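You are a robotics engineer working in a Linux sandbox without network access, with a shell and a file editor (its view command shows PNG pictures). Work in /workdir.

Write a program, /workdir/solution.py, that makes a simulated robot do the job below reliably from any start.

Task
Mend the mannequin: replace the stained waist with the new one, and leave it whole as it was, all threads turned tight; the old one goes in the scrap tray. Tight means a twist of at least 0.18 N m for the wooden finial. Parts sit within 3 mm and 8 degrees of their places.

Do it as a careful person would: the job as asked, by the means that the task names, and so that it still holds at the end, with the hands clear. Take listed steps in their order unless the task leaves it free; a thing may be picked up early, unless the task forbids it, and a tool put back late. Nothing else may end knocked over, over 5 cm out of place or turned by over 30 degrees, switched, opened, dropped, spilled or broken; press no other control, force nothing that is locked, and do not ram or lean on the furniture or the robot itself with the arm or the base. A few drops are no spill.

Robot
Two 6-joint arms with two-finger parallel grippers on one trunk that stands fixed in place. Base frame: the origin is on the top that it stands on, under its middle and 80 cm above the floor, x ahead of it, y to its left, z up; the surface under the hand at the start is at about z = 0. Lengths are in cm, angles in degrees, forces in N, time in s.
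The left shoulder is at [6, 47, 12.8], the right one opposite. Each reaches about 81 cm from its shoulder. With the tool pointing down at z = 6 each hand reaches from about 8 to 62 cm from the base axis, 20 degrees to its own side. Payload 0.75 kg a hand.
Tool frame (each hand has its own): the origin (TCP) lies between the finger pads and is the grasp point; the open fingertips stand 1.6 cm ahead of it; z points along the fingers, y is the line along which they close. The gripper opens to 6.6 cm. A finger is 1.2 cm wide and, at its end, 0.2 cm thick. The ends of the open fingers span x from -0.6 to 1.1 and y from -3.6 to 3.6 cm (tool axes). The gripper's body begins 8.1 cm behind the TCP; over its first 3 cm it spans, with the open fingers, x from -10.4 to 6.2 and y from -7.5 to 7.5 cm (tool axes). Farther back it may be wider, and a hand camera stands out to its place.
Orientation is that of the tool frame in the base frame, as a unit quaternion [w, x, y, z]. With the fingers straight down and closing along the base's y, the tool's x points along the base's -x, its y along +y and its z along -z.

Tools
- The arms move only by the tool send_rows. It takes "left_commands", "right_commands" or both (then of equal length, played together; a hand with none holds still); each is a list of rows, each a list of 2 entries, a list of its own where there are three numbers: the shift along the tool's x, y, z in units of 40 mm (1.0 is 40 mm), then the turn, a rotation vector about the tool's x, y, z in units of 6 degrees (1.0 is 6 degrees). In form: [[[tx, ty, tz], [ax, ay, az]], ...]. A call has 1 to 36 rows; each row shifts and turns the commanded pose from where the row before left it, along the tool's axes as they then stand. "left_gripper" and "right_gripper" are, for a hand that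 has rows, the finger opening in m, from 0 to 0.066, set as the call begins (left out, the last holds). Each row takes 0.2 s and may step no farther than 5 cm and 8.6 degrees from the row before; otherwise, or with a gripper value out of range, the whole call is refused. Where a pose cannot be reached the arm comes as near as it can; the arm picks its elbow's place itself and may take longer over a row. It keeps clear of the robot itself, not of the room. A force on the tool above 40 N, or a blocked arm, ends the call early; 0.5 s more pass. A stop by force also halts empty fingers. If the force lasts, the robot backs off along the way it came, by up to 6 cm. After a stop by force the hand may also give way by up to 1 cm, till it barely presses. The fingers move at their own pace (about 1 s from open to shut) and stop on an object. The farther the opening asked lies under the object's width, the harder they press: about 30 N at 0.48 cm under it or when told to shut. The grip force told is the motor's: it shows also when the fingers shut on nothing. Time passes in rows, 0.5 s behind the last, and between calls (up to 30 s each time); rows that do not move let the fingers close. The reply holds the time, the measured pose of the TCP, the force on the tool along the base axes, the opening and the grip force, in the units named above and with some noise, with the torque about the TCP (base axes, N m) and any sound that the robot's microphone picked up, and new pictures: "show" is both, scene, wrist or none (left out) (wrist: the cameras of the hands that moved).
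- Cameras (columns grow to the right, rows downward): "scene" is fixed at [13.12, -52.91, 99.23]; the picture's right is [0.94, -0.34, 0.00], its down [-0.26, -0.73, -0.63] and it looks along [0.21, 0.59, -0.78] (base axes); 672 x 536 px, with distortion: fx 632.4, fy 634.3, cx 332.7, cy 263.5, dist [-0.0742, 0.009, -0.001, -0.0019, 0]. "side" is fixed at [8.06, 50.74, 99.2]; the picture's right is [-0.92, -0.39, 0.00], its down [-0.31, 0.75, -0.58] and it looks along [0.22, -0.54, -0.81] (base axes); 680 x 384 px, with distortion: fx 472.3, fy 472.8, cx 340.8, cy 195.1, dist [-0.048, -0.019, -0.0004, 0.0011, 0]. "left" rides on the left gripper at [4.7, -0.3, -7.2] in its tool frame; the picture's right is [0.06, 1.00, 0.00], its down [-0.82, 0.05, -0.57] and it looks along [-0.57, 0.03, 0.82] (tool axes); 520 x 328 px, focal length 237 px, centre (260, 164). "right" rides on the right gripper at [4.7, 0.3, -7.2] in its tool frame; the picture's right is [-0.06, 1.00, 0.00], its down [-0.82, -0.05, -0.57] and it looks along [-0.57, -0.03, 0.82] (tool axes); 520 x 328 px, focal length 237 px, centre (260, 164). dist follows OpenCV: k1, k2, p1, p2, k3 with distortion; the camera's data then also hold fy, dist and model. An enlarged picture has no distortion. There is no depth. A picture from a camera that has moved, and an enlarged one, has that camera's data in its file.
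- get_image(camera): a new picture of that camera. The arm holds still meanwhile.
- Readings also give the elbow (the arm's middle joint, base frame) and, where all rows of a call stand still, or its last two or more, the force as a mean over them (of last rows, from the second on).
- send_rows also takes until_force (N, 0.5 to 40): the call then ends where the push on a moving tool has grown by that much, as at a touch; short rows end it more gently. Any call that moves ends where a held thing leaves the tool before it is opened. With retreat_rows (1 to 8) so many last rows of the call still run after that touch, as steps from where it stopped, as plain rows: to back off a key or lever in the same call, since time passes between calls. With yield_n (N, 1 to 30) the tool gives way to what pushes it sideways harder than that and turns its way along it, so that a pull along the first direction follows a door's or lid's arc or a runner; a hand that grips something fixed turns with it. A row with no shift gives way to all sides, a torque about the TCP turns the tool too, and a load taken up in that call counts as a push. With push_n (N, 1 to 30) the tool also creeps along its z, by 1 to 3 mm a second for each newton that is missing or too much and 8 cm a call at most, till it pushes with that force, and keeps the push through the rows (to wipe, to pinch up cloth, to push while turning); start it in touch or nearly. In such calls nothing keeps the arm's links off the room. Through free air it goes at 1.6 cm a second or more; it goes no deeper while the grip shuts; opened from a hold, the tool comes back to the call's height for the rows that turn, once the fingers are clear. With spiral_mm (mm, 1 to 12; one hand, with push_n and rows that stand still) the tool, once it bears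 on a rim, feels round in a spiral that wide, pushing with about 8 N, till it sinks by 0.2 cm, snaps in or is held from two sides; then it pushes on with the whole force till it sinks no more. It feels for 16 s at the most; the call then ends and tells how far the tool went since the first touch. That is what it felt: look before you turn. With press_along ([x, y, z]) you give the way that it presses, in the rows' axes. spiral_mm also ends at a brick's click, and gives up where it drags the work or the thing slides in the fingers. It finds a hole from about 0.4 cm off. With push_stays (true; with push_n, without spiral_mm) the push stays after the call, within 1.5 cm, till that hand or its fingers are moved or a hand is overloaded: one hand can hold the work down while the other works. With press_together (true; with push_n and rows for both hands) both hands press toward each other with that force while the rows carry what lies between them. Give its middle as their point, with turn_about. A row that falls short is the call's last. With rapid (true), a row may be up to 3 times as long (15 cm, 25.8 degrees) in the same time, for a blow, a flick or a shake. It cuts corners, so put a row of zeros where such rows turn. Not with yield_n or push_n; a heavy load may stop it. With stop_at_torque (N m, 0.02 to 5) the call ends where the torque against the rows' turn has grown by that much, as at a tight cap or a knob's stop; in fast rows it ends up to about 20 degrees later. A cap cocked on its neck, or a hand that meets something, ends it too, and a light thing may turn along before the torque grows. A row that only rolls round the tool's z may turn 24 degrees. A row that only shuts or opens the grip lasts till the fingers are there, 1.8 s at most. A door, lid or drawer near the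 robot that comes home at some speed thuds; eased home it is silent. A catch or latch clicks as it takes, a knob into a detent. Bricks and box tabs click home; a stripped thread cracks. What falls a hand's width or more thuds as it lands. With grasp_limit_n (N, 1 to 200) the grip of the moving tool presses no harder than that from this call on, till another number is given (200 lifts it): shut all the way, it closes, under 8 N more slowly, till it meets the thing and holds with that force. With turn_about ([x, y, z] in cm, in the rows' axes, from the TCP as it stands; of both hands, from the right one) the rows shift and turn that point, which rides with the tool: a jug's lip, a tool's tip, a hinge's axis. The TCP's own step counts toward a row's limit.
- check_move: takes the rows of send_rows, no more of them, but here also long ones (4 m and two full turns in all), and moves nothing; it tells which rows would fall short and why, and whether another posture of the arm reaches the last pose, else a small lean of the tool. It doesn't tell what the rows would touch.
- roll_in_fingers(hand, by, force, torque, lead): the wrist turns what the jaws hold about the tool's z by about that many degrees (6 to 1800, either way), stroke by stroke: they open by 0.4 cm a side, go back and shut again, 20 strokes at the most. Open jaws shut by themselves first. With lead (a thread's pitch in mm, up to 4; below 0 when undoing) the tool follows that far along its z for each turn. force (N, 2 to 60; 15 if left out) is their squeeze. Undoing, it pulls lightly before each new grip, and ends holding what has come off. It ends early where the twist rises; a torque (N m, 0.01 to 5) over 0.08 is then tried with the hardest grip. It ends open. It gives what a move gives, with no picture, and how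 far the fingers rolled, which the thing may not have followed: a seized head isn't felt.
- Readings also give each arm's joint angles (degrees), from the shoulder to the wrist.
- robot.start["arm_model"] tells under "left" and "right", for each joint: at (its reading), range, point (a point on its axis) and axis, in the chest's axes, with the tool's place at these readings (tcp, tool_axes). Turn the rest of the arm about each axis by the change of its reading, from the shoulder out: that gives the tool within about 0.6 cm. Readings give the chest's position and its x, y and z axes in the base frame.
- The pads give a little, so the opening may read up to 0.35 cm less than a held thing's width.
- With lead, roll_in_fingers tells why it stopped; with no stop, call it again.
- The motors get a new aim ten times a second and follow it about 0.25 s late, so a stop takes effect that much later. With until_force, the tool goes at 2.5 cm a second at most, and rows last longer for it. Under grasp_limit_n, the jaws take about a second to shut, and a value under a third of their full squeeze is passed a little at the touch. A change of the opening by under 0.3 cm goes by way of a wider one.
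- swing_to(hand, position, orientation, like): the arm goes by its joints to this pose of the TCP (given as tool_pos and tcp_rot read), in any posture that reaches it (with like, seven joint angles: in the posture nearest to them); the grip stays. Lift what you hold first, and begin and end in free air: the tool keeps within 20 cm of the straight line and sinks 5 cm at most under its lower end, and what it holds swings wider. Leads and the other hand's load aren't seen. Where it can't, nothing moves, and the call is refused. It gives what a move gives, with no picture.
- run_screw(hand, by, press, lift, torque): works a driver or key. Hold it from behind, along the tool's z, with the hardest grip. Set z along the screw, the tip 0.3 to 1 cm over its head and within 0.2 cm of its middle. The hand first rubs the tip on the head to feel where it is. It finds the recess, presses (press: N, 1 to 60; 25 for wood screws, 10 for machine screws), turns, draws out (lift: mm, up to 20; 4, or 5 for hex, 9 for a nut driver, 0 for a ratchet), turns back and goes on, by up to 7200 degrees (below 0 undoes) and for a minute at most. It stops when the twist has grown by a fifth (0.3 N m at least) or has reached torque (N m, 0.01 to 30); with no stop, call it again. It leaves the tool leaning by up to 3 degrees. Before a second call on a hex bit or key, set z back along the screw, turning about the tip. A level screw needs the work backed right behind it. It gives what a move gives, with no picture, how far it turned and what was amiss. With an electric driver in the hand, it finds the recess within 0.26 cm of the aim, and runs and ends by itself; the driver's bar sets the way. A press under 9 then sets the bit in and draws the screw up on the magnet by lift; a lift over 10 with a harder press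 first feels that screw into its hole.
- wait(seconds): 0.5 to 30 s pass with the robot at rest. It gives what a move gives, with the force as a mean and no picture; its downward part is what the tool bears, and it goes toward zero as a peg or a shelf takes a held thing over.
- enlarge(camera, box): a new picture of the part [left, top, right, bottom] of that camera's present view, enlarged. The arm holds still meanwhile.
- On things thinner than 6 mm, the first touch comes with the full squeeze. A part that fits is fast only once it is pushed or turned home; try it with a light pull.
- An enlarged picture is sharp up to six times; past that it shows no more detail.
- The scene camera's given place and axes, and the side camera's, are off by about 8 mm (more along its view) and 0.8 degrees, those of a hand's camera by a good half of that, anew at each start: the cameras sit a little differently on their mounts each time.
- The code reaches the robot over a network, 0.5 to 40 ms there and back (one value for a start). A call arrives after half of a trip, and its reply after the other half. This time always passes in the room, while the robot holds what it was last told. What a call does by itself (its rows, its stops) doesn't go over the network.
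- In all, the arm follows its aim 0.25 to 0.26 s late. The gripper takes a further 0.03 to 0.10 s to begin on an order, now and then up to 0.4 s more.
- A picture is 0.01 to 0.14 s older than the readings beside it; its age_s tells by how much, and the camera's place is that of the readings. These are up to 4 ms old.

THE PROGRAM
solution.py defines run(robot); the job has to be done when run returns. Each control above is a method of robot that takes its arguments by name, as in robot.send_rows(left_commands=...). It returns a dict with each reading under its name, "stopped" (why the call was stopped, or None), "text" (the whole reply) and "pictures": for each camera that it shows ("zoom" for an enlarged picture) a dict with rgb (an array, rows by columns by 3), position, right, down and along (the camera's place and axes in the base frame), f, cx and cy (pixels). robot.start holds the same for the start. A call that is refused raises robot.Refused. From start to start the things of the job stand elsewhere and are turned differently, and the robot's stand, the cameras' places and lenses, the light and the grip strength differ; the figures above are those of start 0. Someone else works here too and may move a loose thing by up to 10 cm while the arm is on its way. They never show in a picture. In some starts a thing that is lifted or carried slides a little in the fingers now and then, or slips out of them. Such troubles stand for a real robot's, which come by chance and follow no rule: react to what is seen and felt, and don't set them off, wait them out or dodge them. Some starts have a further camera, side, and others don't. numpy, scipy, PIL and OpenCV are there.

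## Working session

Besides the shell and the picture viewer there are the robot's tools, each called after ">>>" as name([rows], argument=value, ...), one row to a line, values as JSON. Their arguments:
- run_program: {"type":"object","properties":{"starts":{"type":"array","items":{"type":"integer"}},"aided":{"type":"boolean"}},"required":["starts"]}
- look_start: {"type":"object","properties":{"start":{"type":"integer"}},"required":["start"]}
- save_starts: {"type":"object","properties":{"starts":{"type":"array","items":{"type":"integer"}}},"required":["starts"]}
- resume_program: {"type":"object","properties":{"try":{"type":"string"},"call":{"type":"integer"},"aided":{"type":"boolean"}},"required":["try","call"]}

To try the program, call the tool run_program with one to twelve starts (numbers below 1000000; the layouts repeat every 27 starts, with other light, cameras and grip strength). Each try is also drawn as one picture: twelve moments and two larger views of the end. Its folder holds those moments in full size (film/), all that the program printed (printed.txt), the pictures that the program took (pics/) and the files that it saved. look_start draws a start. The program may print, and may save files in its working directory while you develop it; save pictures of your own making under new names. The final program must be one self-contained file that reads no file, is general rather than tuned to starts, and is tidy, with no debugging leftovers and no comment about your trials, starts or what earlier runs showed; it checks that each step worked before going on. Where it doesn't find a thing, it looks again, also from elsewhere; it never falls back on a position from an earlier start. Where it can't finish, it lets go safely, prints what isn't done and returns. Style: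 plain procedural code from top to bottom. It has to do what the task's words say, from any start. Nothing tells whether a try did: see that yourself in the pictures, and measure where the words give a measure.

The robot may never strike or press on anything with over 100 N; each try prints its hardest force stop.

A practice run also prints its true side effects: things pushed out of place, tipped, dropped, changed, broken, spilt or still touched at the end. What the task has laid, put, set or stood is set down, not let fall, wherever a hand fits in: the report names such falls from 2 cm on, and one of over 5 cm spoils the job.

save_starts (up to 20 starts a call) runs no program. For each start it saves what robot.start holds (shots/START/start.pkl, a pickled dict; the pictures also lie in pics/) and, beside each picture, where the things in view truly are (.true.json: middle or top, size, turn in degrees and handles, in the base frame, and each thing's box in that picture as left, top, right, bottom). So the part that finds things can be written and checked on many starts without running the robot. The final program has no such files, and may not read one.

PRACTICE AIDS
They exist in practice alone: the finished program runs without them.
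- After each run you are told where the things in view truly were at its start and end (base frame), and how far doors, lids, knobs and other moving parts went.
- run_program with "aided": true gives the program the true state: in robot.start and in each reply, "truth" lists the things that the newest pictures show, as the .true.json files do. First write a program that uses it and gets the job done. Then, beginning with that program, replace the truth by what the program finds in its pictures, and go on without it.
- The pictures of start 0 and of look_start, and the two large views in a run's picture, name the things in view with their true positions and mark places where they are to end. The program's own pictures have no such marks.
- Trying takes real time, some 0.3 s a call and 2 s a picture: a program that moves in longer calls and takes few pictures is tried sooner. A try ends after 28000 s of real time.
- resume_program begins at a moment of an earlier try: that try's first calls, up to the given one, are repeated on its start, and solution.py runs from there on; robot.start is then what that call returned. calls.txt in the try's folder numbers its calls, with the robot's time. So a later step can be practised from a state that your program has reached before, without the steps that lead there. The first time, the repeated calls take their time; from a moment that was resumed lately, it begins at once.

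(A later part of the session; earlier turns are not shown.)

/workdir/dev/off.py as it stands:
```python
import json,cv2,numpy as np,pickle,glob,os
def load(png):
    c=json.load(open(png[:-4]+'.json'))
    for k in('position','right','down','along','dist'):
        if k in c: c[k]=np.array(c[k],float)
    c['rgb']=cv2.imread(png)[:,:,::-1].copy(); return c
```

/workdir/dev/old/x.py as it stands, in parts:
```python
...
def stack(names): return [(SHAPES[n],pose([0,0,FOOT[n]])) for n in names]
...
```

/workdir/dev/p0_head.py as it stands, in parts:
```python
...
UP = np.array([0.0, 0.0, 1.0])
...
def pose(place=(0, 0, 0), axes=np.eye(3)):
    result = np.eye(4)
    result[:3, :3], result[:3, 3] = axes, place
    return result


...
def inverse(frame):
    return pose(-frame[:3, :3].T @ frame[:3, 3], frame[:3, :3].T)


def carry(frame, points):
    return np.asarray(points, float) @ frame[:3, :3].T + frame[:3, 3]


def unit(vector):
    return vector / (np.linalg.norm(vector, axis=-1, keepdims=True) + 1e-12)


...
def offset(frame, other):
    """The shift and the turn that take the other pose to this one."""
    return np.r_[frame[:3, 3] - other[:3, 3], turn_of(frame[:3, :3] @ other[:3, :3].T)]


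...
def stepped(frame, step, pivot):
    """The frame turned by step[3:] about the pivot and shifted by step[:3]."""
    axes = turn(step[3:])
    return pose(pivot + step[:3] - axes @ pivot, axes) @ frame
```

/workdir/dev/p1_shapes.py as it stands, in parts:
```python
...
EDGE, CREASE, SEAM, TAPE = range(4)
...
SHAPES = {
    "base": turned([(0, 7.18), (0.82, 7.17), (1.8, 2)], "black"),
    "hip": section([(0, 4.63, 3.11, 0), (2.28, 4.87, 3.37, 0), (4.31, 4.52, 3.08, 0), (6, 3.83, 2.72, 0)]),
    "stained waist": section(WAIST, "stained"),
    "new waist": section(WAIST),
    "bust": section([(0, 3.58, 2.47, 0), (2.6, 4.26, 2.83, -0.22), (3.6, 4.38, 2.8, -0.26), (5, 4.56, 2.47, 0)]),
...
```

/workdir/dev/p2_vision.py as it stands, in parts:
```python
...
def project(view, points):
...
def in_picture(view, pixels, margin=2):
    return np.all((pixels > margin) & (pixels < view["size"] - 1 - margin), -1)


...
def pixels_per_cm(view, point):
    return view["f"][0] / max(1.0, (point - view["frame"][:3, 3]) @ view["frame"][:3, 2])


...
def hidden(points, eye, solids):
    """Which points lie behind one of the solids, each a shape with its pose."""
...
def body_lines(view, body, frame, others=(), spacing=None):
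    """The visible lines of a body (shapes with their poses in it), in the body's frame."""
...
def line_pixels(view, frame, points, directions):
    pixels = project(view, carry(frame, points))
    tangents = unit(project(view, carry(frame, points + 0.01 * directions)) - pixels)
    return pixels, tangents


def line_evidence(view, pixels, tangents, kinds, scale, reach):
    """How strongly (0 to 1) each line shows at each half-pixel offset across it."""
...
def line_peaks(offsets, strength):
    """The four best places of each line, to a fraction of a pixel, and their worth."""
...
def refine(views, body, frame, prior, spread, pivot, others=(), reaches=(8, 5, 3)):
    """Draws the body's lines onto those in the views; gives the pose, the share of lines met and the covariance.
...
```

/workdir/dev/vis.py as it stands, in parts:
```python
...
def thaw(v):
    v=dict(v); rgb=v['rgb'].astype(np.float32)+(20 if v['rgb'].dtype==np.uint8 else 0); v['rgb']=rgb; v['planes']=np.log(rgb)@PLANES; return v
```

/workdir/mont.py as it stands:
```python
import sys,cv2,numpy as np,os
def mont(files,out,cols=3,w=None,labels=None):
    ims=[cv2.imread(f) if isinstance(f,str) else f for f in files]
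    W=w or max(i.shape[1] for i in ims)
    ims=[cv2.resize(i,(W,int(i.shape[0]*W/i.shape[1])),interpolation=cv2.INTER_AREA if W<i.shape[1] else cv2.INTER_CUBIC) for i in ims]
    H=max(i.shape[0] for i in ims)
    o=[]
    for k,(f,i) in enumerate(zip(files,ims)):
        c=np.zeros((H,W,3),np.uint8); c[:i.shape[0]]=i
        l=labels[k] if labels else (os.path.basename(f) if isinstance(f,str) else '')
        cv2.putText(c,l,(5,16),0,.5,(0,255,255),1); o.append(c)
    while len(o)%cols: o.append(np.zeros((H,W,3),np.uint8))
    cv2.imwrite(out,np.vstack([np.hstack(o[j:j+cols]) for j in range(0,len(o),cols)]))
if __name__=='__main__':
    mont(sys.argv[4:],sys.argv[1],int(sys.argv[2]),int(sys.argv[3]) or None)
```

>>> run_program(starts=[0,1,5,11], aided=true)

```text
start 0: the program ran to its end; ended at 630 s after 298 calls; force stops 0; side effects: none; picture: runs/013_start0/film.png
truly, at the start (base frame, cm): mannequin stand middle [32.0, -4.0, 13.0], turned -90.0 degrees; hip section middle [32.0, -4.0, 7.8], turned -90.0 degrees; waist middle [48.0, -23.3, 2.0], turned 91.0 degrees; bust section middle [31.8, -4.0, 17.3], turned -90.0 degrees; shoulder section middle [32.0, -4.0, 21.2], turned -90.0 degrees; neck section middle [32.0, -4.0, 23.7], turned -90.0 degrees; wooden finial middle [32.0, -4.0, 26.5], turned -90.0 degrees; stained waist middle [32.0, -4.0, 12.8], turned -90.0 degrees; scrap tray top [36.0, 18.0, 0.4], turned -90.0 degrees; yellow tailor chalk middle [37.6, -56.2, 0.4], turned -70.0 degrees; green tape measure middle [25.6, -61.0, 0.2], its own corners [[21.7, -54.7, 0.0], [27.1, -51.8, 0.0], [25.3, -52.3, 0.0], [19.9, -55.3, 0.0]], 97% lying open; curved ruler middle [47.7, 42.6, 0.1], turned -97.0 degrees; pattern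 weight middle [38.0, -68.0, 2.0], turned -90.0 degrees; spare part board middle [36.0, -25.0, 0.7], turned -90.0 degrees; scrap tray middle [36.0, 18.0, 1.5], turned -90.0 degrees; pattern weight middle [40.0, -76.5, 2.0], turned -90.0 degrees
truly, at the end (base frame, cm): mannequin stand middle [32.0, -4.0, 13.0], turned -90.0 degrees; hip section middle [32.0, -4.0, 7.8], turned -90.0 degrees; waist middle [48.0, -23.3, 2.0], turned 91.0 degrees; bust section middle [17.6, 21.5, 2.5], turned 3.0 degrees; shoulder section middle [19.6, -20.0, 1.4], turned -31.0 degrees; neck section middle [19.5, 7.6, 1.1], turned -150.0 degrees; wooden finial middle [15.7, -5.9, 1.7], turned 29.0 degrees; stained waist middle [36.5, 19.3, 2.4], turned 29.0 degrees; scrap tray top [36.1, 17.9, 0.4], turned -90.0 degrees; curved ruler middle [47.7, 42.6, 0.1], turned -97.0 degrees; spare part board middle [36.0, -25.0, 0.7], turned -90.0 degrees; scrap tray middle [36.1, 17.9, 1.5], turned -90.0 degrees; mannequin leaflet middle [67.2, -4.0, 13.3], turned -90.0 degrees

start 1: the program ran to its end; ended at 637 s after 295 calls; force stops 0; side effects: none; picture: runs/013_start1/film.png
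truly, at the start (base frame, cm): mannequin stand middle [20.9, -5.8, 13.0], turned -63.0 degrees; hip section middle [20.9, -5.8, 7.8], turned -63.0 degrees; waist middle [39.3, -7.9, 2.0], turned -3.0 degrees; bust section middle [20.7, -5.9, 17.3], turned -63.0 degrees; shoulder section middle [20.9, -5.8, 21.2], turned -63.0 degrees; neck section middle [20.9, -5.8, 23.7], turned -63.0 degrees; wooden finial middle [20.9, -5.8, 26.5], turned -63.0 degrees; stained waist middle [20.9, -5.8, 12.8], turned -63.0 degrees; scrap tray top [36.0, 18.0, 0.4], turned -90.0 degrees; yellow tailor chalk middle [37.6, -56.2, 0.4], turned -70.0 degrees; green tape measure middle [25.6, -61.0, 0.2], its own corners [[21.7, -54.7, 0.0], [27.1, -51.8, 0.0], [25.3, -52.3, 0.0], [19.9, -55.3, 0.0]], 97% lying open; curved ruler middle [47.7, 42.6, 0.1], turned -97.0 degrees; pattern weight middle [38.0, -68.0, 2.0], turned -90.0 degrees; spare part board middle [36.0, -25.0, 0.7], turned -90.0 degrees; scrap tray middle [36.0, 18.0, 1.5], turned -90.0 degrees; pattern weight middle [40.0, -76.5, 2.0], turned -90.0 degrees
truly, at the end (base frame, cm): mannequin stand middle [20.9, -5.7, 13.0], turned -63.0 degrees; hip section middle [20.9, -5.7, 7.8], turned -63.0 degrees; waist middle [39.3, -7.9, 2.0], turned -3.0 degrees; bust section middle [19.4, 25.4, 2.5], turned 1.0 degrees; shoulder section middle [49.1, -22.6, 1.4], turned 119.0 degrees; neck section middle [21.6, 11.2, 1.1], turned -120.0 degrees; wooden finial middle [23.5, -22.3, 1.7], turned 62.0 degrees; stained waist middle [38.2, 19.5, 2.4], turned -90.0 degrees; scrap tray top [36.4, 18.1, 0.4], turned -91.0 degrees; curved ruler middle [47.7, 42.6, 0.1], turned -97.0 degrees; spare part board middle [36.0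, -25.0, 0.7], turned -90.0 degrees; scrap tray middle [36.4, 18.1, 1.5], turned -91.0 degrees

start 5: the program ran to its end; ended at 583 s after 295 calls; force stops 0; side effects: none; picture: runs/013_start5/film.png
truly, at the start (base frame, cm): mannequin stand middle [32.0, 1.0, 13.0], turned -90.0 degrees; hip section middle [32.0, 1.0, 7.8], turned -90.0 degrees; waist middle [48.8, -14.9, 2.0], turned 21.0 degrees; bust section middle [31.8, 1.0, 17.3], turned -90.0 degrees; shoulder section middle [32.0, 1.0, 21.2], turned -90.0 degrees; neck section middle [32.0, 1.0, 23.7], turned -90.0 degrees; wooden finial middle [32.0, 1.0, 26.5], turned -90.0 degrees; stained waist middle [32.0, 1.0, 12.8], turned -90.0 degrees; scrap tray top [36.0, 23.0, 0.4], turned -90.0 degrees; yellow tailor chalk middle [37.6, -51.2, 0.4], turned -70.0 degrees; green tape measure middle [25.6, -56.0, 0.2], its own corners [[21.7, -49.7, 0.0], [27.1, -46.8, 0.0], [25.3, -47.3, 0.0], [19.9, -50.3, 0.0]], 97% lying open; curved ruler middle [47.7, 47.6, 0.1], turned -97.0 degrees; pattern weight middle [38.0, -63.0, 2.0], turned -90.0 degrees; scrap tray middle [36.0, 23.0, 1.5], turned -90.0 degrees; pattern weight middle [40.0, -71.5, 2.0], turned -90.0 degrees; spare part board middle [36.0, -20.0, 0.7], turned -90.0 degrees
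truly, at the end (base frame, cm): mannequin stand middle [32.1, 1.1, 13.0], turned -89.0 degrees; hip section middle [32.1, 1.1, 7.8], turned -89.0 degrees; waist middle [48.8, -14.9, 2.0], turned 21.0 degrees; bust section middle [17.1, 28.2, 2.5], turned -146.0 degrees; shoulder section middle [23.9, -17.4, 1.4], turned -90.0 degrees; neck section middle [21.1, 13.7, 1.1], turned -119.0 degrees; wooden finial middle [47.5, 8.3, 1.7], turned -139.0 degrees; stained waist middle [38.5, 25.5, 2.4], turned -90.0 degrees; scrap tray top [36.9, 22.9, 0.4], turned -91.0 degrees; yellow tailor chalk middle [37.6, -51.2, 0.4], turned -70.0 degrees; pattern weight middle [38.0, -63.0, 2.0], turned -90.0 degrees; green tape measure middle [25.6, -56.0, 0.2], its own corners [[21.7, -49.7, 0.0], [27.1, -46.8, 0.0], [25.3, -47.3, 0.0], [19.9, -50.3, 0.0]], 97% lying open; pattern weight middle [40.0, -71.5, 2.0], turned -90.0 degrees; pattern weight middle [51.0, -70.0, 2.0], turned -90.0 degrees; scrap tray middle [36.9, 22.9, 1.5], turned -91.0 degrees; spare part board middle [36.0, -20.0, 0.7], turned -90.0 degrees

start 11: the program ran to its end; ended at 684 s after 326 calls; force stops 0; side effects: none; picture: runs/013_start11/film.png
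truly, at the start (base frame, cm): mannequin stand middle [22.0, 4.3, 13.0], turned -63.0 degrees; hip section middle [22.0, 4.3, 7.8], turned -63.0 degrees; waist middle [41.0, 3.6, 2.0], turned -61.0 degrees; bust section middle [21.8, 4.2, 17.3], turned -63.0 degrees; shoulder section middle [22.0, 4.3, 21.2], turned -63.0 degrees; neck section middle [22.0, 4.3, 23.7], turned -63.0 degrees; wooden finial middle [22.0, 4.3, 26.5], turned -63.0 degrees; stained waist middle [22.0, 4.3, 12.8], turned -63.0 degrees; scrap tray top [36.0, 23.0, 0.4], turned -90.0 degrees; yellow tailor chalk middle [37.6, -51.2, 0.4], turned -70.0 degrees; green tape measure middle [25.6, -56.0, 0.2], its own corners [[21.7, -49.7, 0.0], [27.1, -46.8, 0.0], [25.3, -47.3, 0.0], [19.9, -50.3, 0.0]], 97% lying open; curved ruler middle [47.7, 47.6, 0.1], turned -97.0 degrees; pattern weight middle [38.0, -63.0, 2.0], turned -90.0 degrees; scrap tray middle [36.0, 23.0, 1.5], turned -90.0 degrees; pattern weight middle [40.0, -71.5, 2.0], turned -90.0 degrees; spare part board middle [35.2, -19.6, 0.7], turned -88.0 degrees
truly, at the end (base frame, cm): mannequin stand middle [22.0, 4.3, 13.0], turned -63.0 degrees; hip section middle [22.0, 4.3, 7.8], turned -63.0 degrees; waist middle [41.0, 3.6, 2.0], turned -61.0 degrees; bust section middle [19.9, 34.5, 2.5], turned 64.0 degrees; shoulder section middle [47.9, -12.7, 1.4], turned -89.0 degrees; neck section middle [22.1, -12.5, 1.1], turned -149.0 degrees; wooden finial middle [19.6, 20.5, 1.7], turned 36.0 degrees; stained waist middle [37.6, 22.3, 2.4], turned -150.0 degrees; scrap tray top [36.0, 23.0, 0.4], turned -90.0 degrees; yellow tailor chalk middle [37.6, -51.2, 0.4], turned -70.0 degrees; pattern weight middle [38.0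, -63.0, 2.0], turned -90.0 degrees; green tape measure middle [25.6, -56.0, 0.2], its own corners [[21.7, -49.7, 0.0], [27.1, -46.8, 0.0], [25.3, -47.3, 0.0], [19.9, -50.3, 0.0]], 97% lying open; pattern weight middle [40.0, -71.5, 2.0], turned -90.0 degrees; pattern weight middle [51.0, -70.0, 2.0], turned -90.0 degrees; scrap tray middle [36.0, 23.0, 1.5], turned -90.0 degrees; spare part board middle [35.2, -19.6, 0.7], turned -88.0 degrees
```

```bash
cd /workdir; grep -v "glide" runs/013_start5/log.txt | grep -v "^\S* \S* grasp . *finial" | sed 's/\[ */[/g; s/  */ /g' | cut -c1-175 | grep -v "grasp left finial"
```

```text
[3 t3] #0 calibrate left stand 0.93 [-0.54 0.18 -0.49] [-0.2 -0.1 0.2] 0.1s stand [32.0, 1.0, 13.0] y-90.0 t0
[6 t7] #1 calibrate right stand 0.97 [0.12 -0.39 0.55] [0.1 -0. -0.1] 0.1s stand [32.0, 1.0, 13.0] y-90.0 t0
[10 t14] #2 spot scene stand 0.71 [-1.2 -1.13 0.59] [-0.3 0.3 0. ] 1.8s stand [32.0, 1.0, 13.0] y-90.0 t0
[10 t14] faced_by_tape stand -> -90
[10 t14] find stand -> (array([32.8 , 0.87, 0.59]), -90, 'stand [32.0, 1.0, 13.0] y-90.0 t0')
[12 t14] #3 register_cameras scene stand 0.71 [-0.03 -0.03 0.63] [-0.3 0.3 -0. ] 0.8s stand [32.0, 1.0, 13.0] y-90.0 t0
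[14 t14] #4 register_cameras side stand 0.71 [-0.07 1.36 -0.17] [0.5 0.1 0.4] 0.6s stand [32.0, 1.0, 13.0] y-90.0 t0
[16 t24] #5 look_at_stand left stand 0.52 [-1.65 -1.34 0.43] [-0.6 -2.5 -1.9] 0.6s stand [32.0, 1.0, 13.0] y-90.0 t0
[18 t29] #6 look_at_stand left stand 0.57 [0.22 -0.05 0.02] [-0.6 -0.6 0.2] 0.5s stand [32.0, 1.0, 13.0] y-90.0 t0
[18 t29] acquaint left -> [0.65 -0.29 0.22 -2.01 1.75 -0.58 1.47 0.61 0.02]
[21 t38] #7 look_at_stand right stand 0.65 [-0.41 -0.22 0.44] [0.1 4.1 -0.5] 0.5s stand [32.0, 1.0, 13.0] y-90.0 t0
[23 t43] #8 look_at_stand right stand 0.66 [0.59 -0.16 -0.27] [-0.3 0.1 -0.6] 0.5s stand [32.0, 1.0, 13.0] y-90.0 t0
[23 t43] acquaint right -> [0.82 0.89 -0.52 -2.1 -2.74 -2.16 -0.49 -0.4 0.14]
[26 t50] #9 spot scene tray 0.77 [1.57 2.28 -1.72] [0.5 -0.2 0.1] 0.5s tray [36.0, 23.0, 1.5] y-90.0 t0
[26 t50] find tray -> (array([38.57, 25.28, -1.72]), 90, 'tray [36.0, 23.0, 1.5] y-90.0 t0')
[28 t50] #10 spot scene new waist 0.24 [-0.22 0.05 -0.12] [-0.1 0.1 5.7] 0.7s new waist [48.8, -14.9, 2.0] y21.0 t0
[29 t50] #11 spot scene new waist 0.27 [3.25 -0.96 1.01] [-0.3 -0.3 -4.9] 0.7s new waist [48.8, -14.9, 2.0] y21.0 t0
[31 t50] #12 spot side new waist 0.71 [-0.22 -0.21 -0.09] [0.2 -0.1 6.1] 0.5s new waist [48.8, -14.9, 2.0] y21.0 t0
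[31 t50] faced_by_tape new waist -> 21
[31 t50] find new waist -> (array([49.78, -15.21, -0.09]), 21, 'new waist [48.8, -14.9, 2.0] y21.0 t0')
[31 t50] turning_range -> ('left', np.float64(-114.84058989384108), np.float64(-4.840589893841084))
[33 t58] #13 look_at_stand left stand 0.52 [0.01 0. -0.36] [-0.6 -0.2 0.4] 0.6s stand [32.0, 1.0, 13.0] y-90.0 t0
[36 t61] #14 look_at_stand left stand 0.56 [-0.07 0.12 -0.04] [-0.3 -0.3 0.3] 0.5s stand [32.0, 1.0, 13.0] y-90.0 t0
[56 t111] #15 look_at_stand left stand 0.44 [-0.06 0.15 0.12] [-0. -0.6 0.1] 0.6s stand [32.0, 1.0, 13.0] y-90.0 t0
[56 t111] #16 measure_height left finial 0.80 [0.04 -0. 0.11] [0.1 -0.1 -0. ] 0.1s finial [32.0, 1.0, 26.6] y-5.0 t0
[56 t111] measure_height left finial -> 0.11489104971721531
[76 t164] #17 look_at_stand left stand 0.41 [-0.01 0.09 0.01] [-0.1 -0.6 0.7] 0.4s stand [32.1, 1.1, 13.0] y-89.0 t0
[76 t164] #18 measure_height left finial 0.76 [0.02 -0. 0.12] [0. 0. -0.] 0.2s finial [32.1, 1.1, 26.7] y66.0 t0
[76 t164] measure_height left finial -> 0.2394687877948094
[95 t214] #19 look_at_stand left stand 0.41 [-0.04 0.01 0.03] [-0.1 -0.5 0.5] 0.4s stand [32.1, 1.1, 13.0] y-89.0 t0
[95 t214] #20 measure_height left finial 0.80 [0.02 -0.01 0.12] [-0. 0. -0.] 0.1s finial [32.1, 1.1, 26.8] y139.0 t0
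[95 t214] measure_height left finial -> 0.35961054773497736
[113 t263] #21 look_at_stand left stand 0.42 [-0.01 0.01 -0.01] [-0.2 -0.5 0.3] 0.6s stand [32.1, 1.1, 13.0] y-89.0 t0
[113 t263] #22 measure_height left finial 0.81 [0.03 -0.01 0.13] [-0. -0. -0.] 0.2s finial [32.1, 1.1, 27.0] y-148.0 t0
[113 t263] measure_height left finial -> 0.49202587276887044
[132 t313] #23 look_at_stand left stand 0.42 [-0.02 -0.02 0. ] [0.1 -0.3 0.3] 0.5s stand [32.1, 1.1, 13.0] y-89.0 t0
[132 t313] #24 measure_height left finial 0.78 [0.03 0.03 0.09] [-0. -0. -0.] 0.2s finial [32.1, 1.1, 27.1] y-76.0 t0
[132 t313] measure_height left finial -> 0.5811440784707465
[137 t321] #25 look_at_stand left stand 0.53 [-0.04 -0.02 0.07] [-0.2 0.2 0.6] 0.4s stand [32.1, 1.1, 13.0] y-89.0 t0
[137 t321] #26 measure_height left finial 0.72 [-0.01 -0.03 0.23] [-0.1 0.1 -0. ] 0.1s finial [32.1, 1.1, 27.6] y-77.0 t0
[137 t321] measure_height left finial -> 1.1127602489968034
[139 t324] comes_off left -> True
[144 t333] plan_leg finial -> (('left', 20), array([48., 8., 0.]), -150)
[146 t338] #27 look_at_stand left stand 0.49 [0.1 -0.16 -0.09] [-0.1 -0.1 0.2] 0.5s stand [32.1, 1.1, 13.0] y-89.0 t0
[149 t342] #28 look_at_stand left stand 0.53 [-0. 0.01 -0.04] [0.3 0.1 0.4] 0.5s stand [32.1, 1.1, 13.0] y-89.0 t0
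[156 t353] #29 look_in_hand left finial 0.82 [0.02 0.04 0.04] [-0. -0.3 -0. ] 0.1s finial [32.0, 1.2, 30.4] y-78.0 t1
[158 t358] #30 look_in_hand left finial 0.77 [0.01 0.01 0. ] [-0. 0.7 0. ] 0.1s finial [47.7, 8.3, 9.0] y-139.0 t0
[163 t366] lower left -> 0.3049191287363382
[167 t371] #31 look_at left finial 0.70 [-0.08 -0.44 -0.47] [-0.5 -0. -0. ] 0.1s finial [47.5, 8.3, 1.7] y-139.0 t0
[170 t377] plan_leg neck -> (('left', 45), array([22., 14., 0.]), -120)
[172 t381] #32 look_at_stand left stand 0.54 [-0.09 -0.02 0.17] [-0.5 -0.3 -0. ] 0.3s stand [32.1, 1.1, 13.0] y-89.0 t0
[175 t385] #33 look_at_stand left stand 0.56 [-0.01 0.18 0.02] [-0.2 0.1 -0.1] 0.5s stand [32.1, 1.1, 13.0] y-89.0 t0
[177 t390] grasp left neck -> 2.94
[181 t395] #34 look_in_hand left neck 0.70 [-0.11 -0. 0.01] [0.2 -1. 2.5] 0.2s neck [32.0, 1.0, 29.8] y-86.0 t1
[183 t399] #35 look_in_hand left neck 0.75 [-0.01 0.01 0. ] [0.2 -0.4 0.8] 0.2s neck [21.6, 13.6, 8.4] y-119.0 t1
[189 t408] lower left -> -0.15684412503628176
[193 t413] #36 look_at left neck 0.64 [-0.03 -0.04 0.28] [-0.3 -0.2 -1.1] 0.2s neck [21.1, 13.7, 1.1] y-119.0 t0
[196 t419] plan_leg shoulder -> (('right', 45), array([24., -18., 0.]), -90)
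[198 t424] #37 look_at_stand right stand 0.61 [0.11 -0.06 -0.07] [0.7 -0.2 0.7] 0.4s stand [32.1, 1.1, 13.0] y-89.0 t0
[201 t427] #38 look_at_stand right stand 0.63 [-0.05 -0.07 -0.11] [0.7 0.1 0.2] 0.3s stand [32.1, 1.1, 13.0] y-89.0 t0
[205 t434] grasp right shoulder -> 4.52
[209 t440] #39 look_in_hand right shoulder 0.80 [0. 0. 0.06] [0.2 1.1 0.7] 0.2s shoulder [32.1, 1.0, 30.3] y-89.0 t0
[211 t444] #40 look_in_hand right shoulder 0.79 [-0.01 0.01 -0. ] [0. 0. -0.1] 0.2s shoulder [23.9, -17.9, 8.5] y-90.0 t1
[217 t454] lower right -> 0.05061678187941032
[221 t459] #41 look_at right shoulder 0.63 [0.06 0.06 0.08] [0.3 0.2 0.4] 0.2s shoulder [23.9, -17.4, 1.4] y-90.0 t0
[224 t464] plan_leg bust -> (('left', 45), array([18., 28., 0.]), -150)
[226 t469] #42 look_at_stand left stand 0.66 [0.02 0.09 0.02] [-0.4 0. 0.2] 0.3s stand [32.1, 1.1, 13.0] y-89.0 t0
[229 t472] #43 look_at_stand left stand 0.65 [0.02 0.13 -0.04] [-0.4 -0.1 -0.1] 0.3s stand [32.1, 1.1, 13.0] y-89.0 t0
[231 t476] grasp left bust -> 5.48
[237 t486] #44 look_in_hand left bust 0.71 [0.03 0.01 -0.08] [-0.1 0. -0.4] 0.2s bust [31.8, 1.1, 31.2] y-89.0 t1
[239 t490] #45 look_in_hand left bust 0.66 [0.02 0. -0.04] [-0.3 0.5 -0.3] 0.2s bust [17.6, 28.3, 9.9] y-148.0 t2
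[246 t503] lower left -> -1.2420495212640326
[250 t507] #46 look_at left bust 0.59 [-0.05 0.12 1.49] [-0.6 0.2 1.5] 0.2s bust [17.1, 28.2, 2.5] y-146.0 t0
[253 t513] plan_leg stained waist -> (('left', 58), array([38.57, 25.28, -1.32]), -90)
[255 t518] #47 look_at_stand left stand 0.67 [-0.01 -0.02 0.05] [-0.4 -0.2 0.1] 0.3s stand [32.1, 1.1, 13.0] y-89.0 t0
[258 t522] #48 look_at_stand left stand 0.74 [-0.01 0.03 -0.04] [0.3 -0.2 0.4] 0.3s stand [32.1, 1.1, 13.0] y-89.0 t0
[260 t526] grasp left stained waist -> 4.65
[267 t538] #49 look_in_hand left stained waist 0.85 [-0.1 0.02 -0.03] [-0. -0.5 1. ] 0.2s stained waist [32.0, 1.2, 30.7] y-89.0 t1
[269 t542] #50 look_in_hand left stained waist 0.80 [-0.02 -0.01 -0.01] [-0. 0.1 -0.3] 0.2s stained waist [38.2, 25.8, 8.1] y-89.0 t1
[272 t548] lower left -> 1.8380634623903882
[276 t552] #51 look_at left stained waist 0.52 [0.72 -0.26 0.18] [-0.8 0.2 -1. ] 0.2s stained waist [38.5, 25.5, 2.4] y-90.0 t0
```

View /workdir/runs/013_start5/film.png

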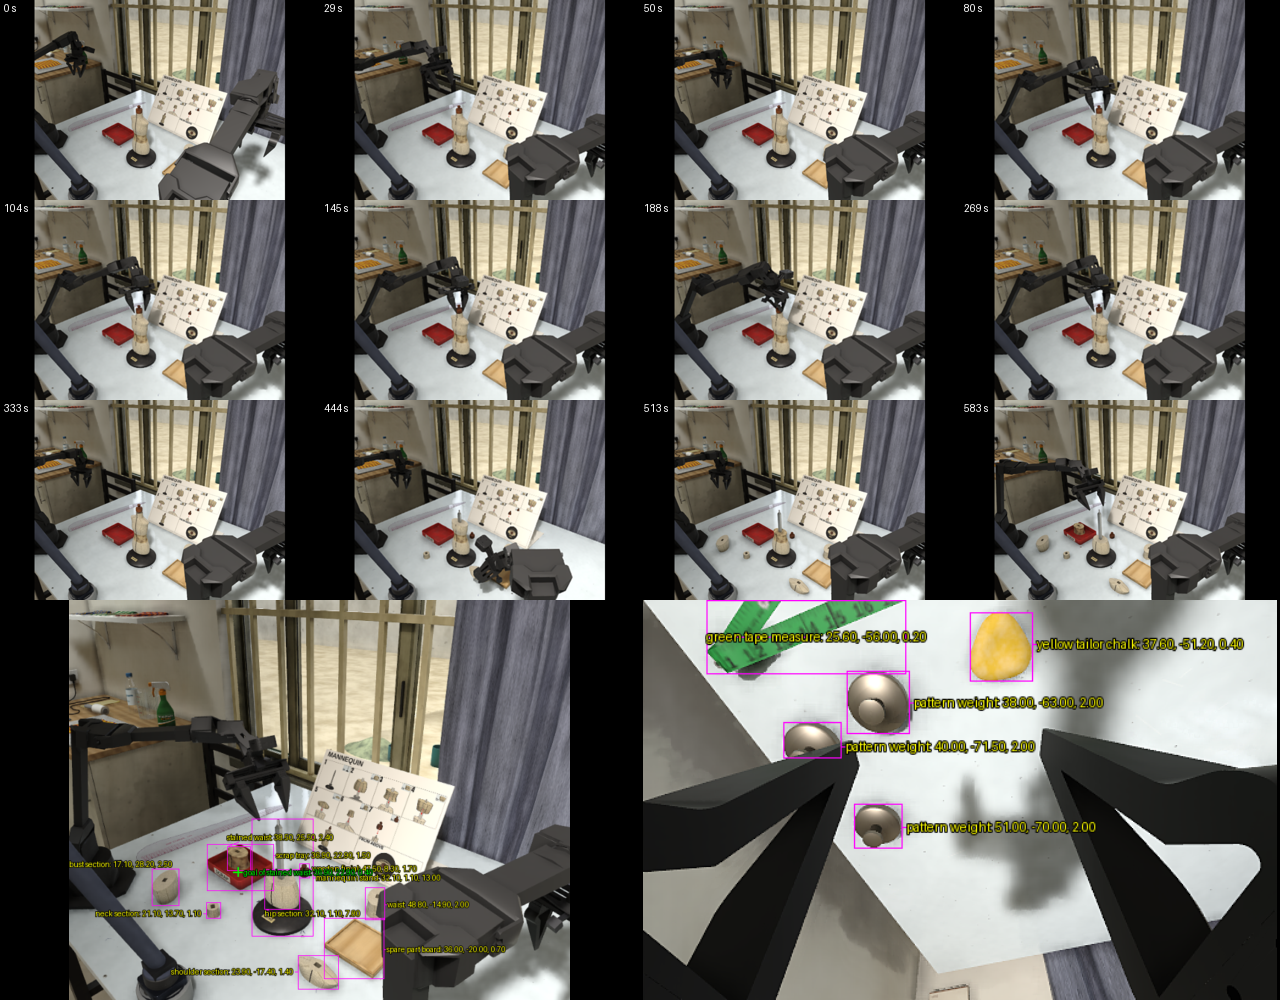

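```bash
cd /workdir; sed -n '/plan_leg bust/,$p' runs/013_start5/log.txt | grep glide | sed 's/\[ */[/g; s/  */ /g' | cut -c1-110; for s in 0 1 11; do echo $s; grep -E "lower (left|right)|look_at (left|right)|find |measure_height (left|right) finial ->" runs/013_start$s/log.txt | sed 's/\[ */[/g; s/  */ /g' | cut -c1-100; done
```

```text
[227 t470] glide approach z23.7 [0.06 0.07 -0.04] 0.4 F [-4.3 6. -1.3] g 6.57
[228 t472] glide approach z21.2 [-0.02 0.02 -0.11] 0.2 F [-4.6 6. -1. ] g 6.57
[230 t474] glide settle z18.7 [0.02 -0.01 -0.02] 0.4 F [-4.4 5.4 -0.9] g 6.57
[232 t477] glide pick z19.7 [-0.03 0.04 -0.53] 0.6 F [1.5 -2.2 -5.1] g 5.48
[233 t479] glide pick z22.9 [-0.05 -0.05 -0.02] 0.4 F [1.4 -2.9 -5.1] g 5.48
[234 t482] glide pick z26.1 [-0.07 -0.01 -0.11] 0.4 F [2.7 -4.3 -5.3] g 5.48
[235 t484] glide pick z29.3 [-0.23 0.01 0.14] 0.3 F [-1.5 1.9 -4.9] g 5.48
[236 t486] glide pick z32.5 [-0.1 -0.04 0.14] 0.5 F [-6. 6.7 -6.7] g 5.48
[240 t493] glide lower z9.1 [0.29 0. -0.15] 0.4 F [1.4 0.6 2.8] g 5.48
[241 t494] glide lower z6.6 [0.03 -0.02 0.01] 0.4 F [0.5 -0.2 2.8] g 5.48
[242 t496] glide lower z5.1 [-0.02 -0.02 -0.04] 0.4 F [0.1 -0.1 2.5] g 5.48
[243 t497] glide lower z4.5 [-0.01 0.04 0.05] 0.2 F [1. -0.6 3.4] g 5.48
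[244 t499] glide lower z3.9 [0.06 -0.08 0.29] 0.7 F [1.6 1.4 13.5] g 5.45
[245 t501] glide lower z3.3 [0.06 -0.13 0.25] 1.4 F [0.8 1.8 19.7] g 5.41
[246 t503] glide lower z2.7 [0.07 -0.16 0.15] 0.8 F [1.6 -0.6 17.4] g 5.31
[248 t505] glide release z4.6 [0.07 0.23 -0.36] 1.1 F [2. -1.1 -4.7] g 6.6
[249 t507] glide release z8.4 [-0.2 -0.02 -0.09] 0.7 F [-0.8 -1.3 -5.1] g 6.6
[256 t520] glide approach z17.8 [-0.09 0.08 -0.33] 0.6 F [-3.3 4.6 1.1] g 6.6
[257 t522] glide approach z16.0 [-0.01 0.06 -0.13] 0.3 F [-4.3 5.2 1.2] g 6.6
[259 t524] glide settle z14.1 [-0.09 0.02 -0.09] 0.3 F [-4.9 7. 1. ] g 6.6
[261 t527] glide pick z15.0 [-0.06 -0.04 -0.24] 0.6 F [0.2 -2.4 -6.2] g 4.65
[262 t529] glide pick z18.4 [-0.07 -0.04 -0.32] 0.4 F [4.8 -7.3 -7.7] g 4.65
[263 t532] glide pick z21.8 [-0.1 -0.04 -0.35] 0.5 F [2. -7.4 -9.6] g 4.65
[264 t534] glide pick z25.1 [-0.11 -0.06 -0.12] 0.4 F [3.4 -7.6 -8.6] g 4.65
[265 t536] glide pick z28.5 [-0.08 0.08 0.6 ] 0.6 F [1. -1.8 -4.7] g 4.65
[266 t538] glide pick z31.8 [-0.09 -0.09 0.03] 0.3 F [-2.5 2.4 -4.6] g 4.65
[270 t544] glide lower z7.0 [0.12 0.05 0.05] 0.4 F [-0.7 0.9 3.9] g 4.65
[271 t546] glide lower z4.5 [0.05 0.04 -0.05] 0.4 F [0.5 0.5 2.2] g 4.65
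[272 t548] glide lower z3.0 [0.2 -0.08 0.83] 1.3 F [-10.2 3.8 18. ] g 4.65
[274 t550] glide release z5.1 [0.02 -0.09 -0.39] 0.8 F [6. -1.2 -5.4] g 6.6
[275 t552] glide release z7.9 [0.11 -0.07 -0.12] 0.3 F [0.8 -1.1 -4.9] g 6.6
0
[10 t14] find stand -> (array([32.51, -3.74, -0.25]), -90, 'stand [32.0, -4.0, 13.0] y-90.0 t0')
[26 t52] find tray -> (array([37.02, 19.55, -1.36]), 90, 'tray(old) [36.0, 18.0, 1.5] y-90.0 t0')
[28 t52] find new waist -> (array([48.62, -22.98, -0.32]), 91, 'new waist [48.0, -23.3, 2.0] y91.0 t
[54 t118] measure_height right finial -> 0.20135043959137633
[74 t174] measure_height right finial -> 0.35058109781655844
[94 t230] measure_height right finial -> 0.49830487837920145
[111 t283] measure_height right finial -> 0.6467984978609103
[115 t290] measure_height right finial -> 0.592315730391892
[136 t345] measure_height right finial -> 0.6801726117865314
[141 t354] measure_height right finial -> 1.1253796328025167
[167 t399] lower right -> -0.05673049103752836
[171 t404] #31 look_at right finial 0.77 [-0.16 0.16 -0.24] [0.5 0.2 0. ] 0.1s finial [15.7, -5.9, 1
[194 t445] lower left -> -0.1503569628319994
[198 t451] #36 look_at left neck 0.63 [-0.05 0.02 0.04] [-0.2 -0.1 -0.8] 0.2s neck [19.5, 7.6, 1.1] 
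[221 t492] lower right -> 0.18141003891767804
[225 t497] #41 look_at right shoulder 0.68 [-0.1 0.08 -0. ] [-0.2 0.8 0. ] 0.2s shoulder [19.6, -20.
[249 t542] lower left -> -0.02545978458256526
[253 t547] #46 look_at left bust 0.56 [0.1 0.08 0.2 ] [0.5 -0.6 2. ] 0.2s bust [17.6, 21.5, 2.5] y3.
[275 t593] lower left -> 1.3666746096866564
[279 t598] #51 look_at left stained waist 0.67 [0.09 0.03 0.11] [-0.1 -0.5 -0.4] 0.2s stained waist 
1
[10 t14] find stand -> (array([19.91, -5.5 , 0.27]), -62, 'stand [20.9, -5.8, 13.0] y-63.0 t0')
[26 t52] find tray -> (array([36.1 , 19.84, -1.49]), 91, 'tray(old) [36.0, 18.0, 1.5] y-90.0 t0')
[28 t52] find new waist -> (array([38.57, -7.35, -0.25]), -3, 'new waist [39.3, -7.9, 2.0] y-3.0 t0'
[52 t118] measure_height right finial -> 0.15377221185026357
[69 t172] measure_height right finial -> 0.31918078248994064
[86 t226] measure_height right finial -> 0.45002340466510304
[104 t281] measure_height right finial -> 0.6057626939741283
[109 t289] measure_height right finial -> 0.6213142668610985
[129 t346] measure_height right finial -> 0.6507238732898344
[134 t354] measure_height right finial -> 1.0977517528730658
[161 t402] lower right -> -0.41245702760157776
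[165 t407] #31 look_at right finial 0.72 [0.01 0.09 -0.09] [0.3 0.4 -0. ] 0.2s finial [23.5, -22.3, 
[188 t451] lower left -> -0.09894306710548939
[192 t456] #36 look_at left neck 0.73 [-0.05 -0.03 0.18] [-0.1 0.5 0.5] 0.2s neck [21.6, 11.2, 1.1] 
[215 t502] lower right -> -0.0879076916346091
[219 t507] #41 look_at right shoulder 0.63 [0.11 -0.03 0.04] [-0.4 0.2 0.2] 0.2s shoulder [49.1, -22
[244 t550] lower left -> 0.2245869100425706
[248 t555] #46 look_at left bust 0.62 [0.22 -0.05 0.09] [0.4 -0.7 1.1] 0.2s bust [19.4, 25.4, 2.5] y
[272 t602] lower left -> 1.5714274131043635
[276 t606] #51 look_at left stained waist 0.70 [0.38 -0.07 0.05] [-0.8 0.8 -0.5] 0.2s stained waist 
11
[10 t14] find stand -> (array([22.64, 1.46, -0.79]), -64, 'stand [22.0, 4.3, 13.0] y-63.0 t0')
[26 t50] find tray -> (array([37.82, 19.56, -1.01]), 89, 'tray(old) [36.0, 23.0, 1.5] y-90.0 t0')
[28 t50] find new waist -> (array([41.84, 0.3 , -0.13]), -62, 'new waist [41.0, 3.6, 2.0] y-61.0 t0'
[53 t117] measure_height left finial -> 0.1510852534549052
[71 t173] measure_height left finial -> 0.2804656743176501
[92 t232] measure_height left finial -> 0.4308413115881855
[111 t289] measure_height left finial -> 0.5777478042526134
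[116 t298] measure_height left finial -> 0.613246176149854
[138 t357] measure_height left finial -> 0.6114551823323495
[142 t364] measure_height left finial -> 0.8543631207972027
[166 t407] lower left -> 0.3601339207999763
[170 t412] #31 look_at left finial 0.70 [0.54 -0. -0.72] [0.6 -0.3 -0. ] 0.1s finial [19.6, 20.5, 1.
[192 t455] lower right -> -0.07048737883448841
[196 t460] #36 look_at right neck 0.75 [0.13 0.23 0. ] [-0.1 -0.2 0.8] 0.2s neck [22.1, -12.5, 1.1] 
[217 t500] lower right -> 0.1932340464181066
[221 t505] #41 look_at right shoulder 0.67 [-0.02 0.17 -0.09] [0.2 0.2 -0.3] 0.2s shoulder [47.9, -1
[247 t552] lower left -> -1.4647450735391199
[251 t556] #46 look_at left bust 0.54 [0.13 0.09 1.62] [1.1 0.8 2. ] 0.2s bust [19.9, 34.5, 2.5] y64
[277 t604] lower right -> -0.013167250993503021
[281 t608] #51 look_at right stained waist 0.80 [-0.06 0. 0.04] [0.2 -0.2 0.7] 0.2s stained waist [3
[286 t619] #52 look_at left stained waist 0.63 [0.11 0.12 -0.14] [-0.9 0.1 -0.8] 0.2s stained waist 
[289 t622] #53 look_at left stained waist 0.62 [0.05 0.09 0.02] [-0.6 0. 0.4] 0.2s stained waist [33
[302 t645] lower left -> 0.94193815450473
[306 t650] #56 look_at left stained waist 0.64 [-0.13 0.01 0.17] [-0.7 1.9 -0.2] 0.2s stained waist 
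```

```bash
cd /workdir; cat > dev/b1.py <<'E'
from vis import *
ims=[]
for r in('013_start0','013_start1'):
    L=pickle.load(open(f'runs/{r}/log.pkl','rb'))['log']; P=[e for e in L if e['tag'].startswith('post')]
    print([(e['tag'],e['view']['rgb'].shape) for e in P])
    for k in ((0,1,4,9) if r[-1]=='0' else (3,5,9,11)):
        im=P[k]['view']['rgb'][:,:,::-1]; h,w=im.shape[:2]; ims.append(im)
mont(ims,'v/a.png',4,440)
E
python3 dev/b1.py
```

```text
[('post', (538, 672, 3)), ('post', (538, 672, 3)), ('post', (385, 680, 3)), ('post', (385, 680, 3)), ('post', (328, 520, 3)), ('postzoom', (328, 520, 3)), ('post', (328, 520, 3)), ('postzoom', (328, 520, 3)), ('post', (328, 520, 3)), ('postzoom', (328, 520, 3)), ('post', (328, 520, 3)), ('postzoom', (328, 520, 3))]
[('post', (538, 672, 3)), ('post', (538, 672, 3)), ('post', (385, 680, 3)), ('post', (385, 680, 3)), ('post', (328, 520, 3)), ('postzoom', (328, 520, 3)), ('post', (328, 520, 3)), ('postzoom', (328, 520, 3)), ('post', (328, 520, 3)), ('postzoom', (328, 520, 3)), ('post', (328, 520, 3)), ('postzoom', (328, 520, 3))]
```

View /workdir/v/a.png

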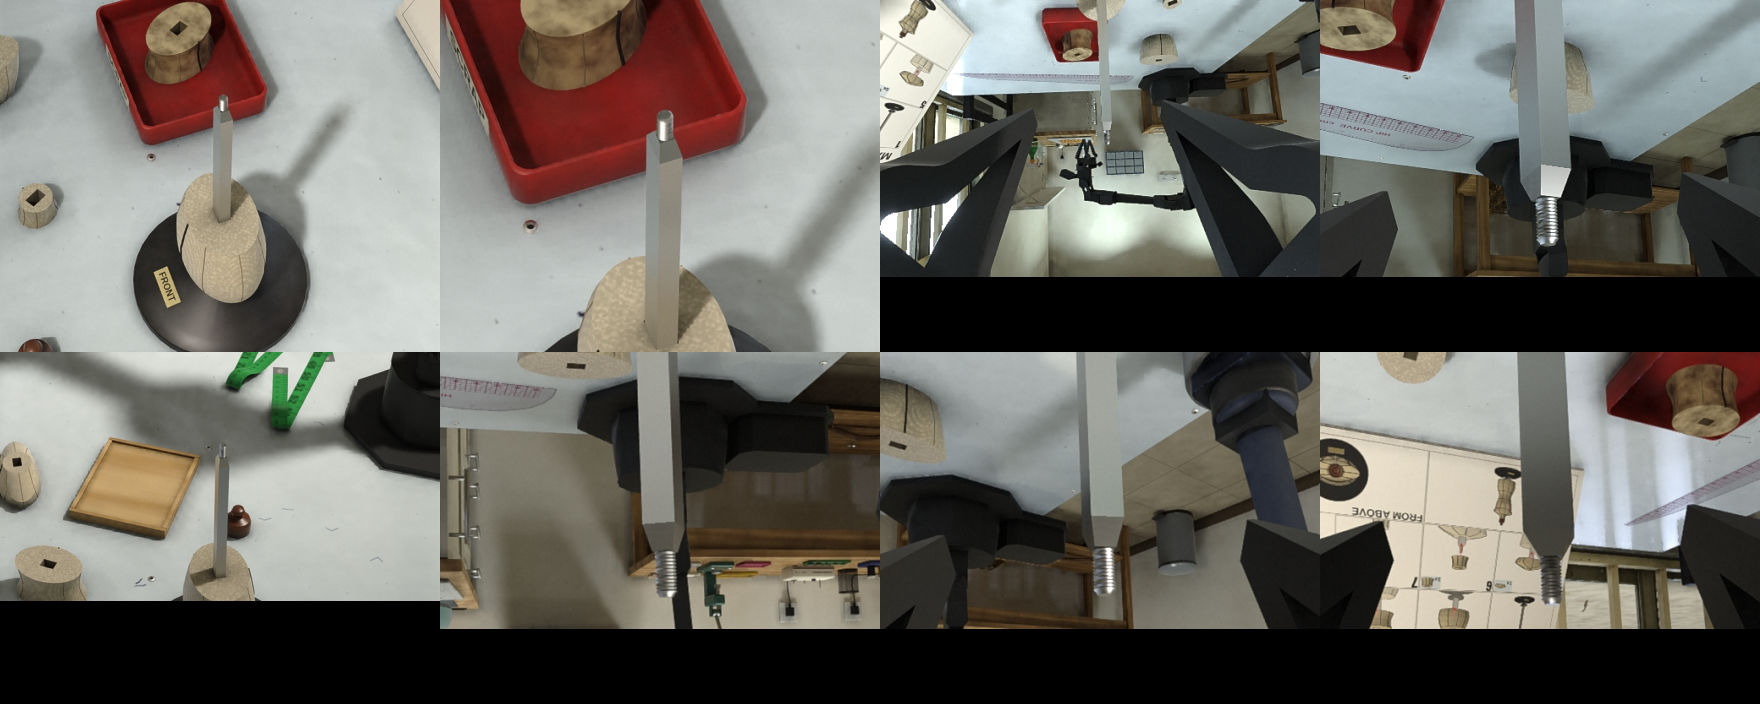

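```bash
cd /workdir; cat > dev/b2.py <<'E'
from vis import *
def frustum(lo,hi):
    P=lambda r:[np.array(c) for c in((r[0],r[1],r[2]),(-r[0],r[1],r[2]),(-r[0],-r[1],r[2]),(r[0],-r[1],r[2]))]
    A,B=P(lo),P(hi); n=[unit(np.cross(A[i]-A[i-1],B[i]-A[i])) for i in range(4)]
    return [(A[i-1],B[i-1],n[i],n[i-1]) for i in range(4)],A,B,n
def model(x):
    e1,A,B,n=frustum((x[0],x[1],10.8),(x[0],x[1],x[2])); e2,_,C,m=frustum((x[0],x[1],x[2]),(x[3],x[4],x[5]))
    ed=e1+e2+[(B[i-1],B[i],n[i],m[i]) for i in range(4)]+[(C[i-1],C[i],m[i],UP) for i in range(4)]+[(A[i-1],A[i],n[i],n[i]) for i in range(4)]
    return ed
def pts(x,eye,sel=None):
    P=[];D=[];K=[]
    for a,b,n,m in model(x):
        L=24 if abs(a[2]-b[2])>5 else 5; t=np.linspace(.15,.85,L)[:,None] if L==5 else np.linspace(.03,.99,L)[:,None]**.6
        s=unit(eye-a); P.append(a+t*(b-a)); D.append(np.tile(unit(b-a),(L,1))); K+=[int(s@n>.05)+int(s@m>.05)]*L
    side=unit(np.cross(UP,eye)); 
    for sg in(1,-1): P.append(sg*side*x[6]+np.linspace(x[5]+.2,x[7]-.25,6)[:,None]*UP); D.append(np.tile(UP,(6,1))); K+=[1]*6
    f=unit(eye*[1,1,0]); P.append(np.array([-f*(x[6]-.08)*(1 if eye[2]>26 else -1)+x[7]*UP+side*k for k in(-.05,0,.05)])); D.append(np.tile(side,(3,1))); K+=[1]*3
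    return np.concatenate(P),np.concatenate(D),np.array(K)
G=[]
for r in('013_start0','013_start1','013_start5','013_start11'):
    L=pickle.load(open(f'runs/{r}/log.pkl','rb'))['log']; P=[e for e in L if e['tag'].startswith('post')]
    for k in range(0,len(P),2):
        vs=[thaw(P[k]['view']),thaw(P[k+1]['view'])]; G.append(dict(vs=vs,F=P[k]['prior'],F0=P[k]['prior'],fixed=k<4))
x=np.array([.7,.5,23.9,.42,.35,24.8,.3,26.1]); x0=x.copy(); body=[(SHAPES['base'],np.eye(4)),(SHAPES['hip'],pose(4.8*UP))]
for g in G:
    if g['fixed']: g['F']=refine(g['vs'][:1],body+[({'edges':model(x)},np.eye(4))],g['F'],g['F'],np.array([.5,.5,.5,.3,.3,.5]),10*UP)[0]; g['F0']=g['F']
piv=np.array([0,0,22.]); n0=len(x)
for reach in(.3,.25,.2,.15,.1,.07,.05,.05):
    H=np.diag(np.r_[np.ones(n0)*4,np.tile(1/np.array([.15,.15,.12,.5,.5,.6])**2,len(G))]); gr=-H@np.r_[x-x0,np.concatenate([np.r_[carry(g['F'],piv)-carry(g['F0'],piv),offset(g['F'],g['F0'])[3:]] for g in G])]; R=[]
    for i,g in enumerate(G):
        for v in g['vs']:
            F=g['F']; eye=carry(inverse(F),v['frame'][:3,3]); P,D,K=pts(x,eye); b=body_lines(v,body,F); ok=(K>0)&in_picture(v,project(v,carry(F,P)),5)&~hidden(P,eye,body)
            sc=pixels_per_cm(v,carry(F,piv)); kinds=np.r_[np.where(K[ok]==2,CREASE,EDGE),b[2]].astype(int)
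            if len(kinds)<5: continue
            px,tg=line_pixels(v,F,np.r_[P[ok],b[0]],np.r_[D[ok],b[1]]); o,n,s=line_evidence(v,px,tg,kinds,sc,int(reach*sc)+3); pl,val=line_peaks(o,s)
            c=max(.7,reach*sc/2.5); w=val*np.exp(-.5*(pl/c/1.5)**2); j=w.argmax(1); r=pl[np.arange(len(j)),j]; w=w.max(1)/c**2/4
            f=lambda z:np.sum((project(v,carry(stepped(F,z[n0:],carry(F,piv)),np.r_[pts(z[:n0],eye)[0][ok],b[0]]))-px)*n,1)
            z=np.r_[x,np.zeros(6)]; J=np.stack([f(z+1e-3*e)/1e-3 for e in np.eye(n0+6)],1); ix=np.r_[0:n0,n0+6*i:n0+6*i+6]
            H[np.ix_(ix,ix)]+=J.T@(w[:,None]*J); gr[ix]+=J.T@(w*r); R+=list(abs(r)/sc)
    d=np.linalg.solve(H,gr); x=x+d[:n0]
    for i,g in enumerate(G): g['F']=stepped(g['F'],d[n0+6*i:n0+6*i+6],carry(g['F'],piv))
    print(reach,x.round(3).tolist(),round(np.median(R),3))
print(np.array([carry(g['F'],piv)-carry(g['F0'],piv) for g in G if not g['fixed']]).T)
ims=[]
for g in (G[0],G[4],G[5],G[8],G[10],G[11]):
    v=g['vs'][1]; F=g['F']; P,D,K=pts(x,carry(inverse(F),v['frame'][:3,3])); im=(v['rgb'][:,:,::-1]-20).astype(np.uint8).copy()
    im=cv2.resize(im,None,fx=2,fy=2,interpolation=cv2.INTER_CUBIC)
    for u in project(v,carry(F,P[K>0])): cv2.circle(im,tuple(np.round((u*2+.5)*16).astype(int)),20,(0,255,0),-1,cv2.LINE_AA,4)
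    u=(project(v,carry(F,[0,0,24.3]))*2).astype(int); ims.append(im[max(0,u[1]-200):u[1]+200,u[0]-120:u[0]+120])
mont(ims,'v/a.png',6)
E
python3 dev/b2.py
```

```text
0.3 [0.709, 0.459, 24.013, 0.376, 0.297, 24.829, 0.27, 26.057] 0.033
0.25 [0.706, 0.455, 24.073, 0.343, 0.282, 24.835, 0.27, 26.047] 0.02
0.2 [0.704, 0.453, 24.09, 0.322, 0.282, 24.83, 0.27, 26.038] 0.017
0.15 [0.703, 0.453, 24.088, 0.312, 0.284, 24.823, 0.273, 26.03] 0.015
0.1 [0.704, 0.453, 24.081, 0.309, 0.288, 24.814, 0.277, 26.022] 0.014
0.07 [0.705, 0.453, 24.076, 0.308, 0.29, 24.807, 0.279, 26.017] 0.013
0.05 [0.705, 0.453, 24.075, 0.308, 0.293, 24.804, 0.281, 26.019] 0.012
0.05 [0.705, 0.453, 24.074, 0.308, 0.295, 24.801, 0.281, 26.022] 0.012
[[-0.    0.21 -0.01  0.1   0.03 -0.03  0.08  0.03  0.19 -0.05  0.2  -0.07  0.24 -0.17  0.21 -0.09]
 [ 0.04  0.08 -0.09  0.01 -0.14  0.3  -0.02  0.2  -0.04 -0.08  0.04 -0.15 -0.09  0.03  0.07 -0.01]
 [ 0.07  0.28  0.01  0.09 -0.04  0.21  0.02  0.12  0.03  0.1  -0.04  0.01  0.19  0.1   0.08  0.02]]
```

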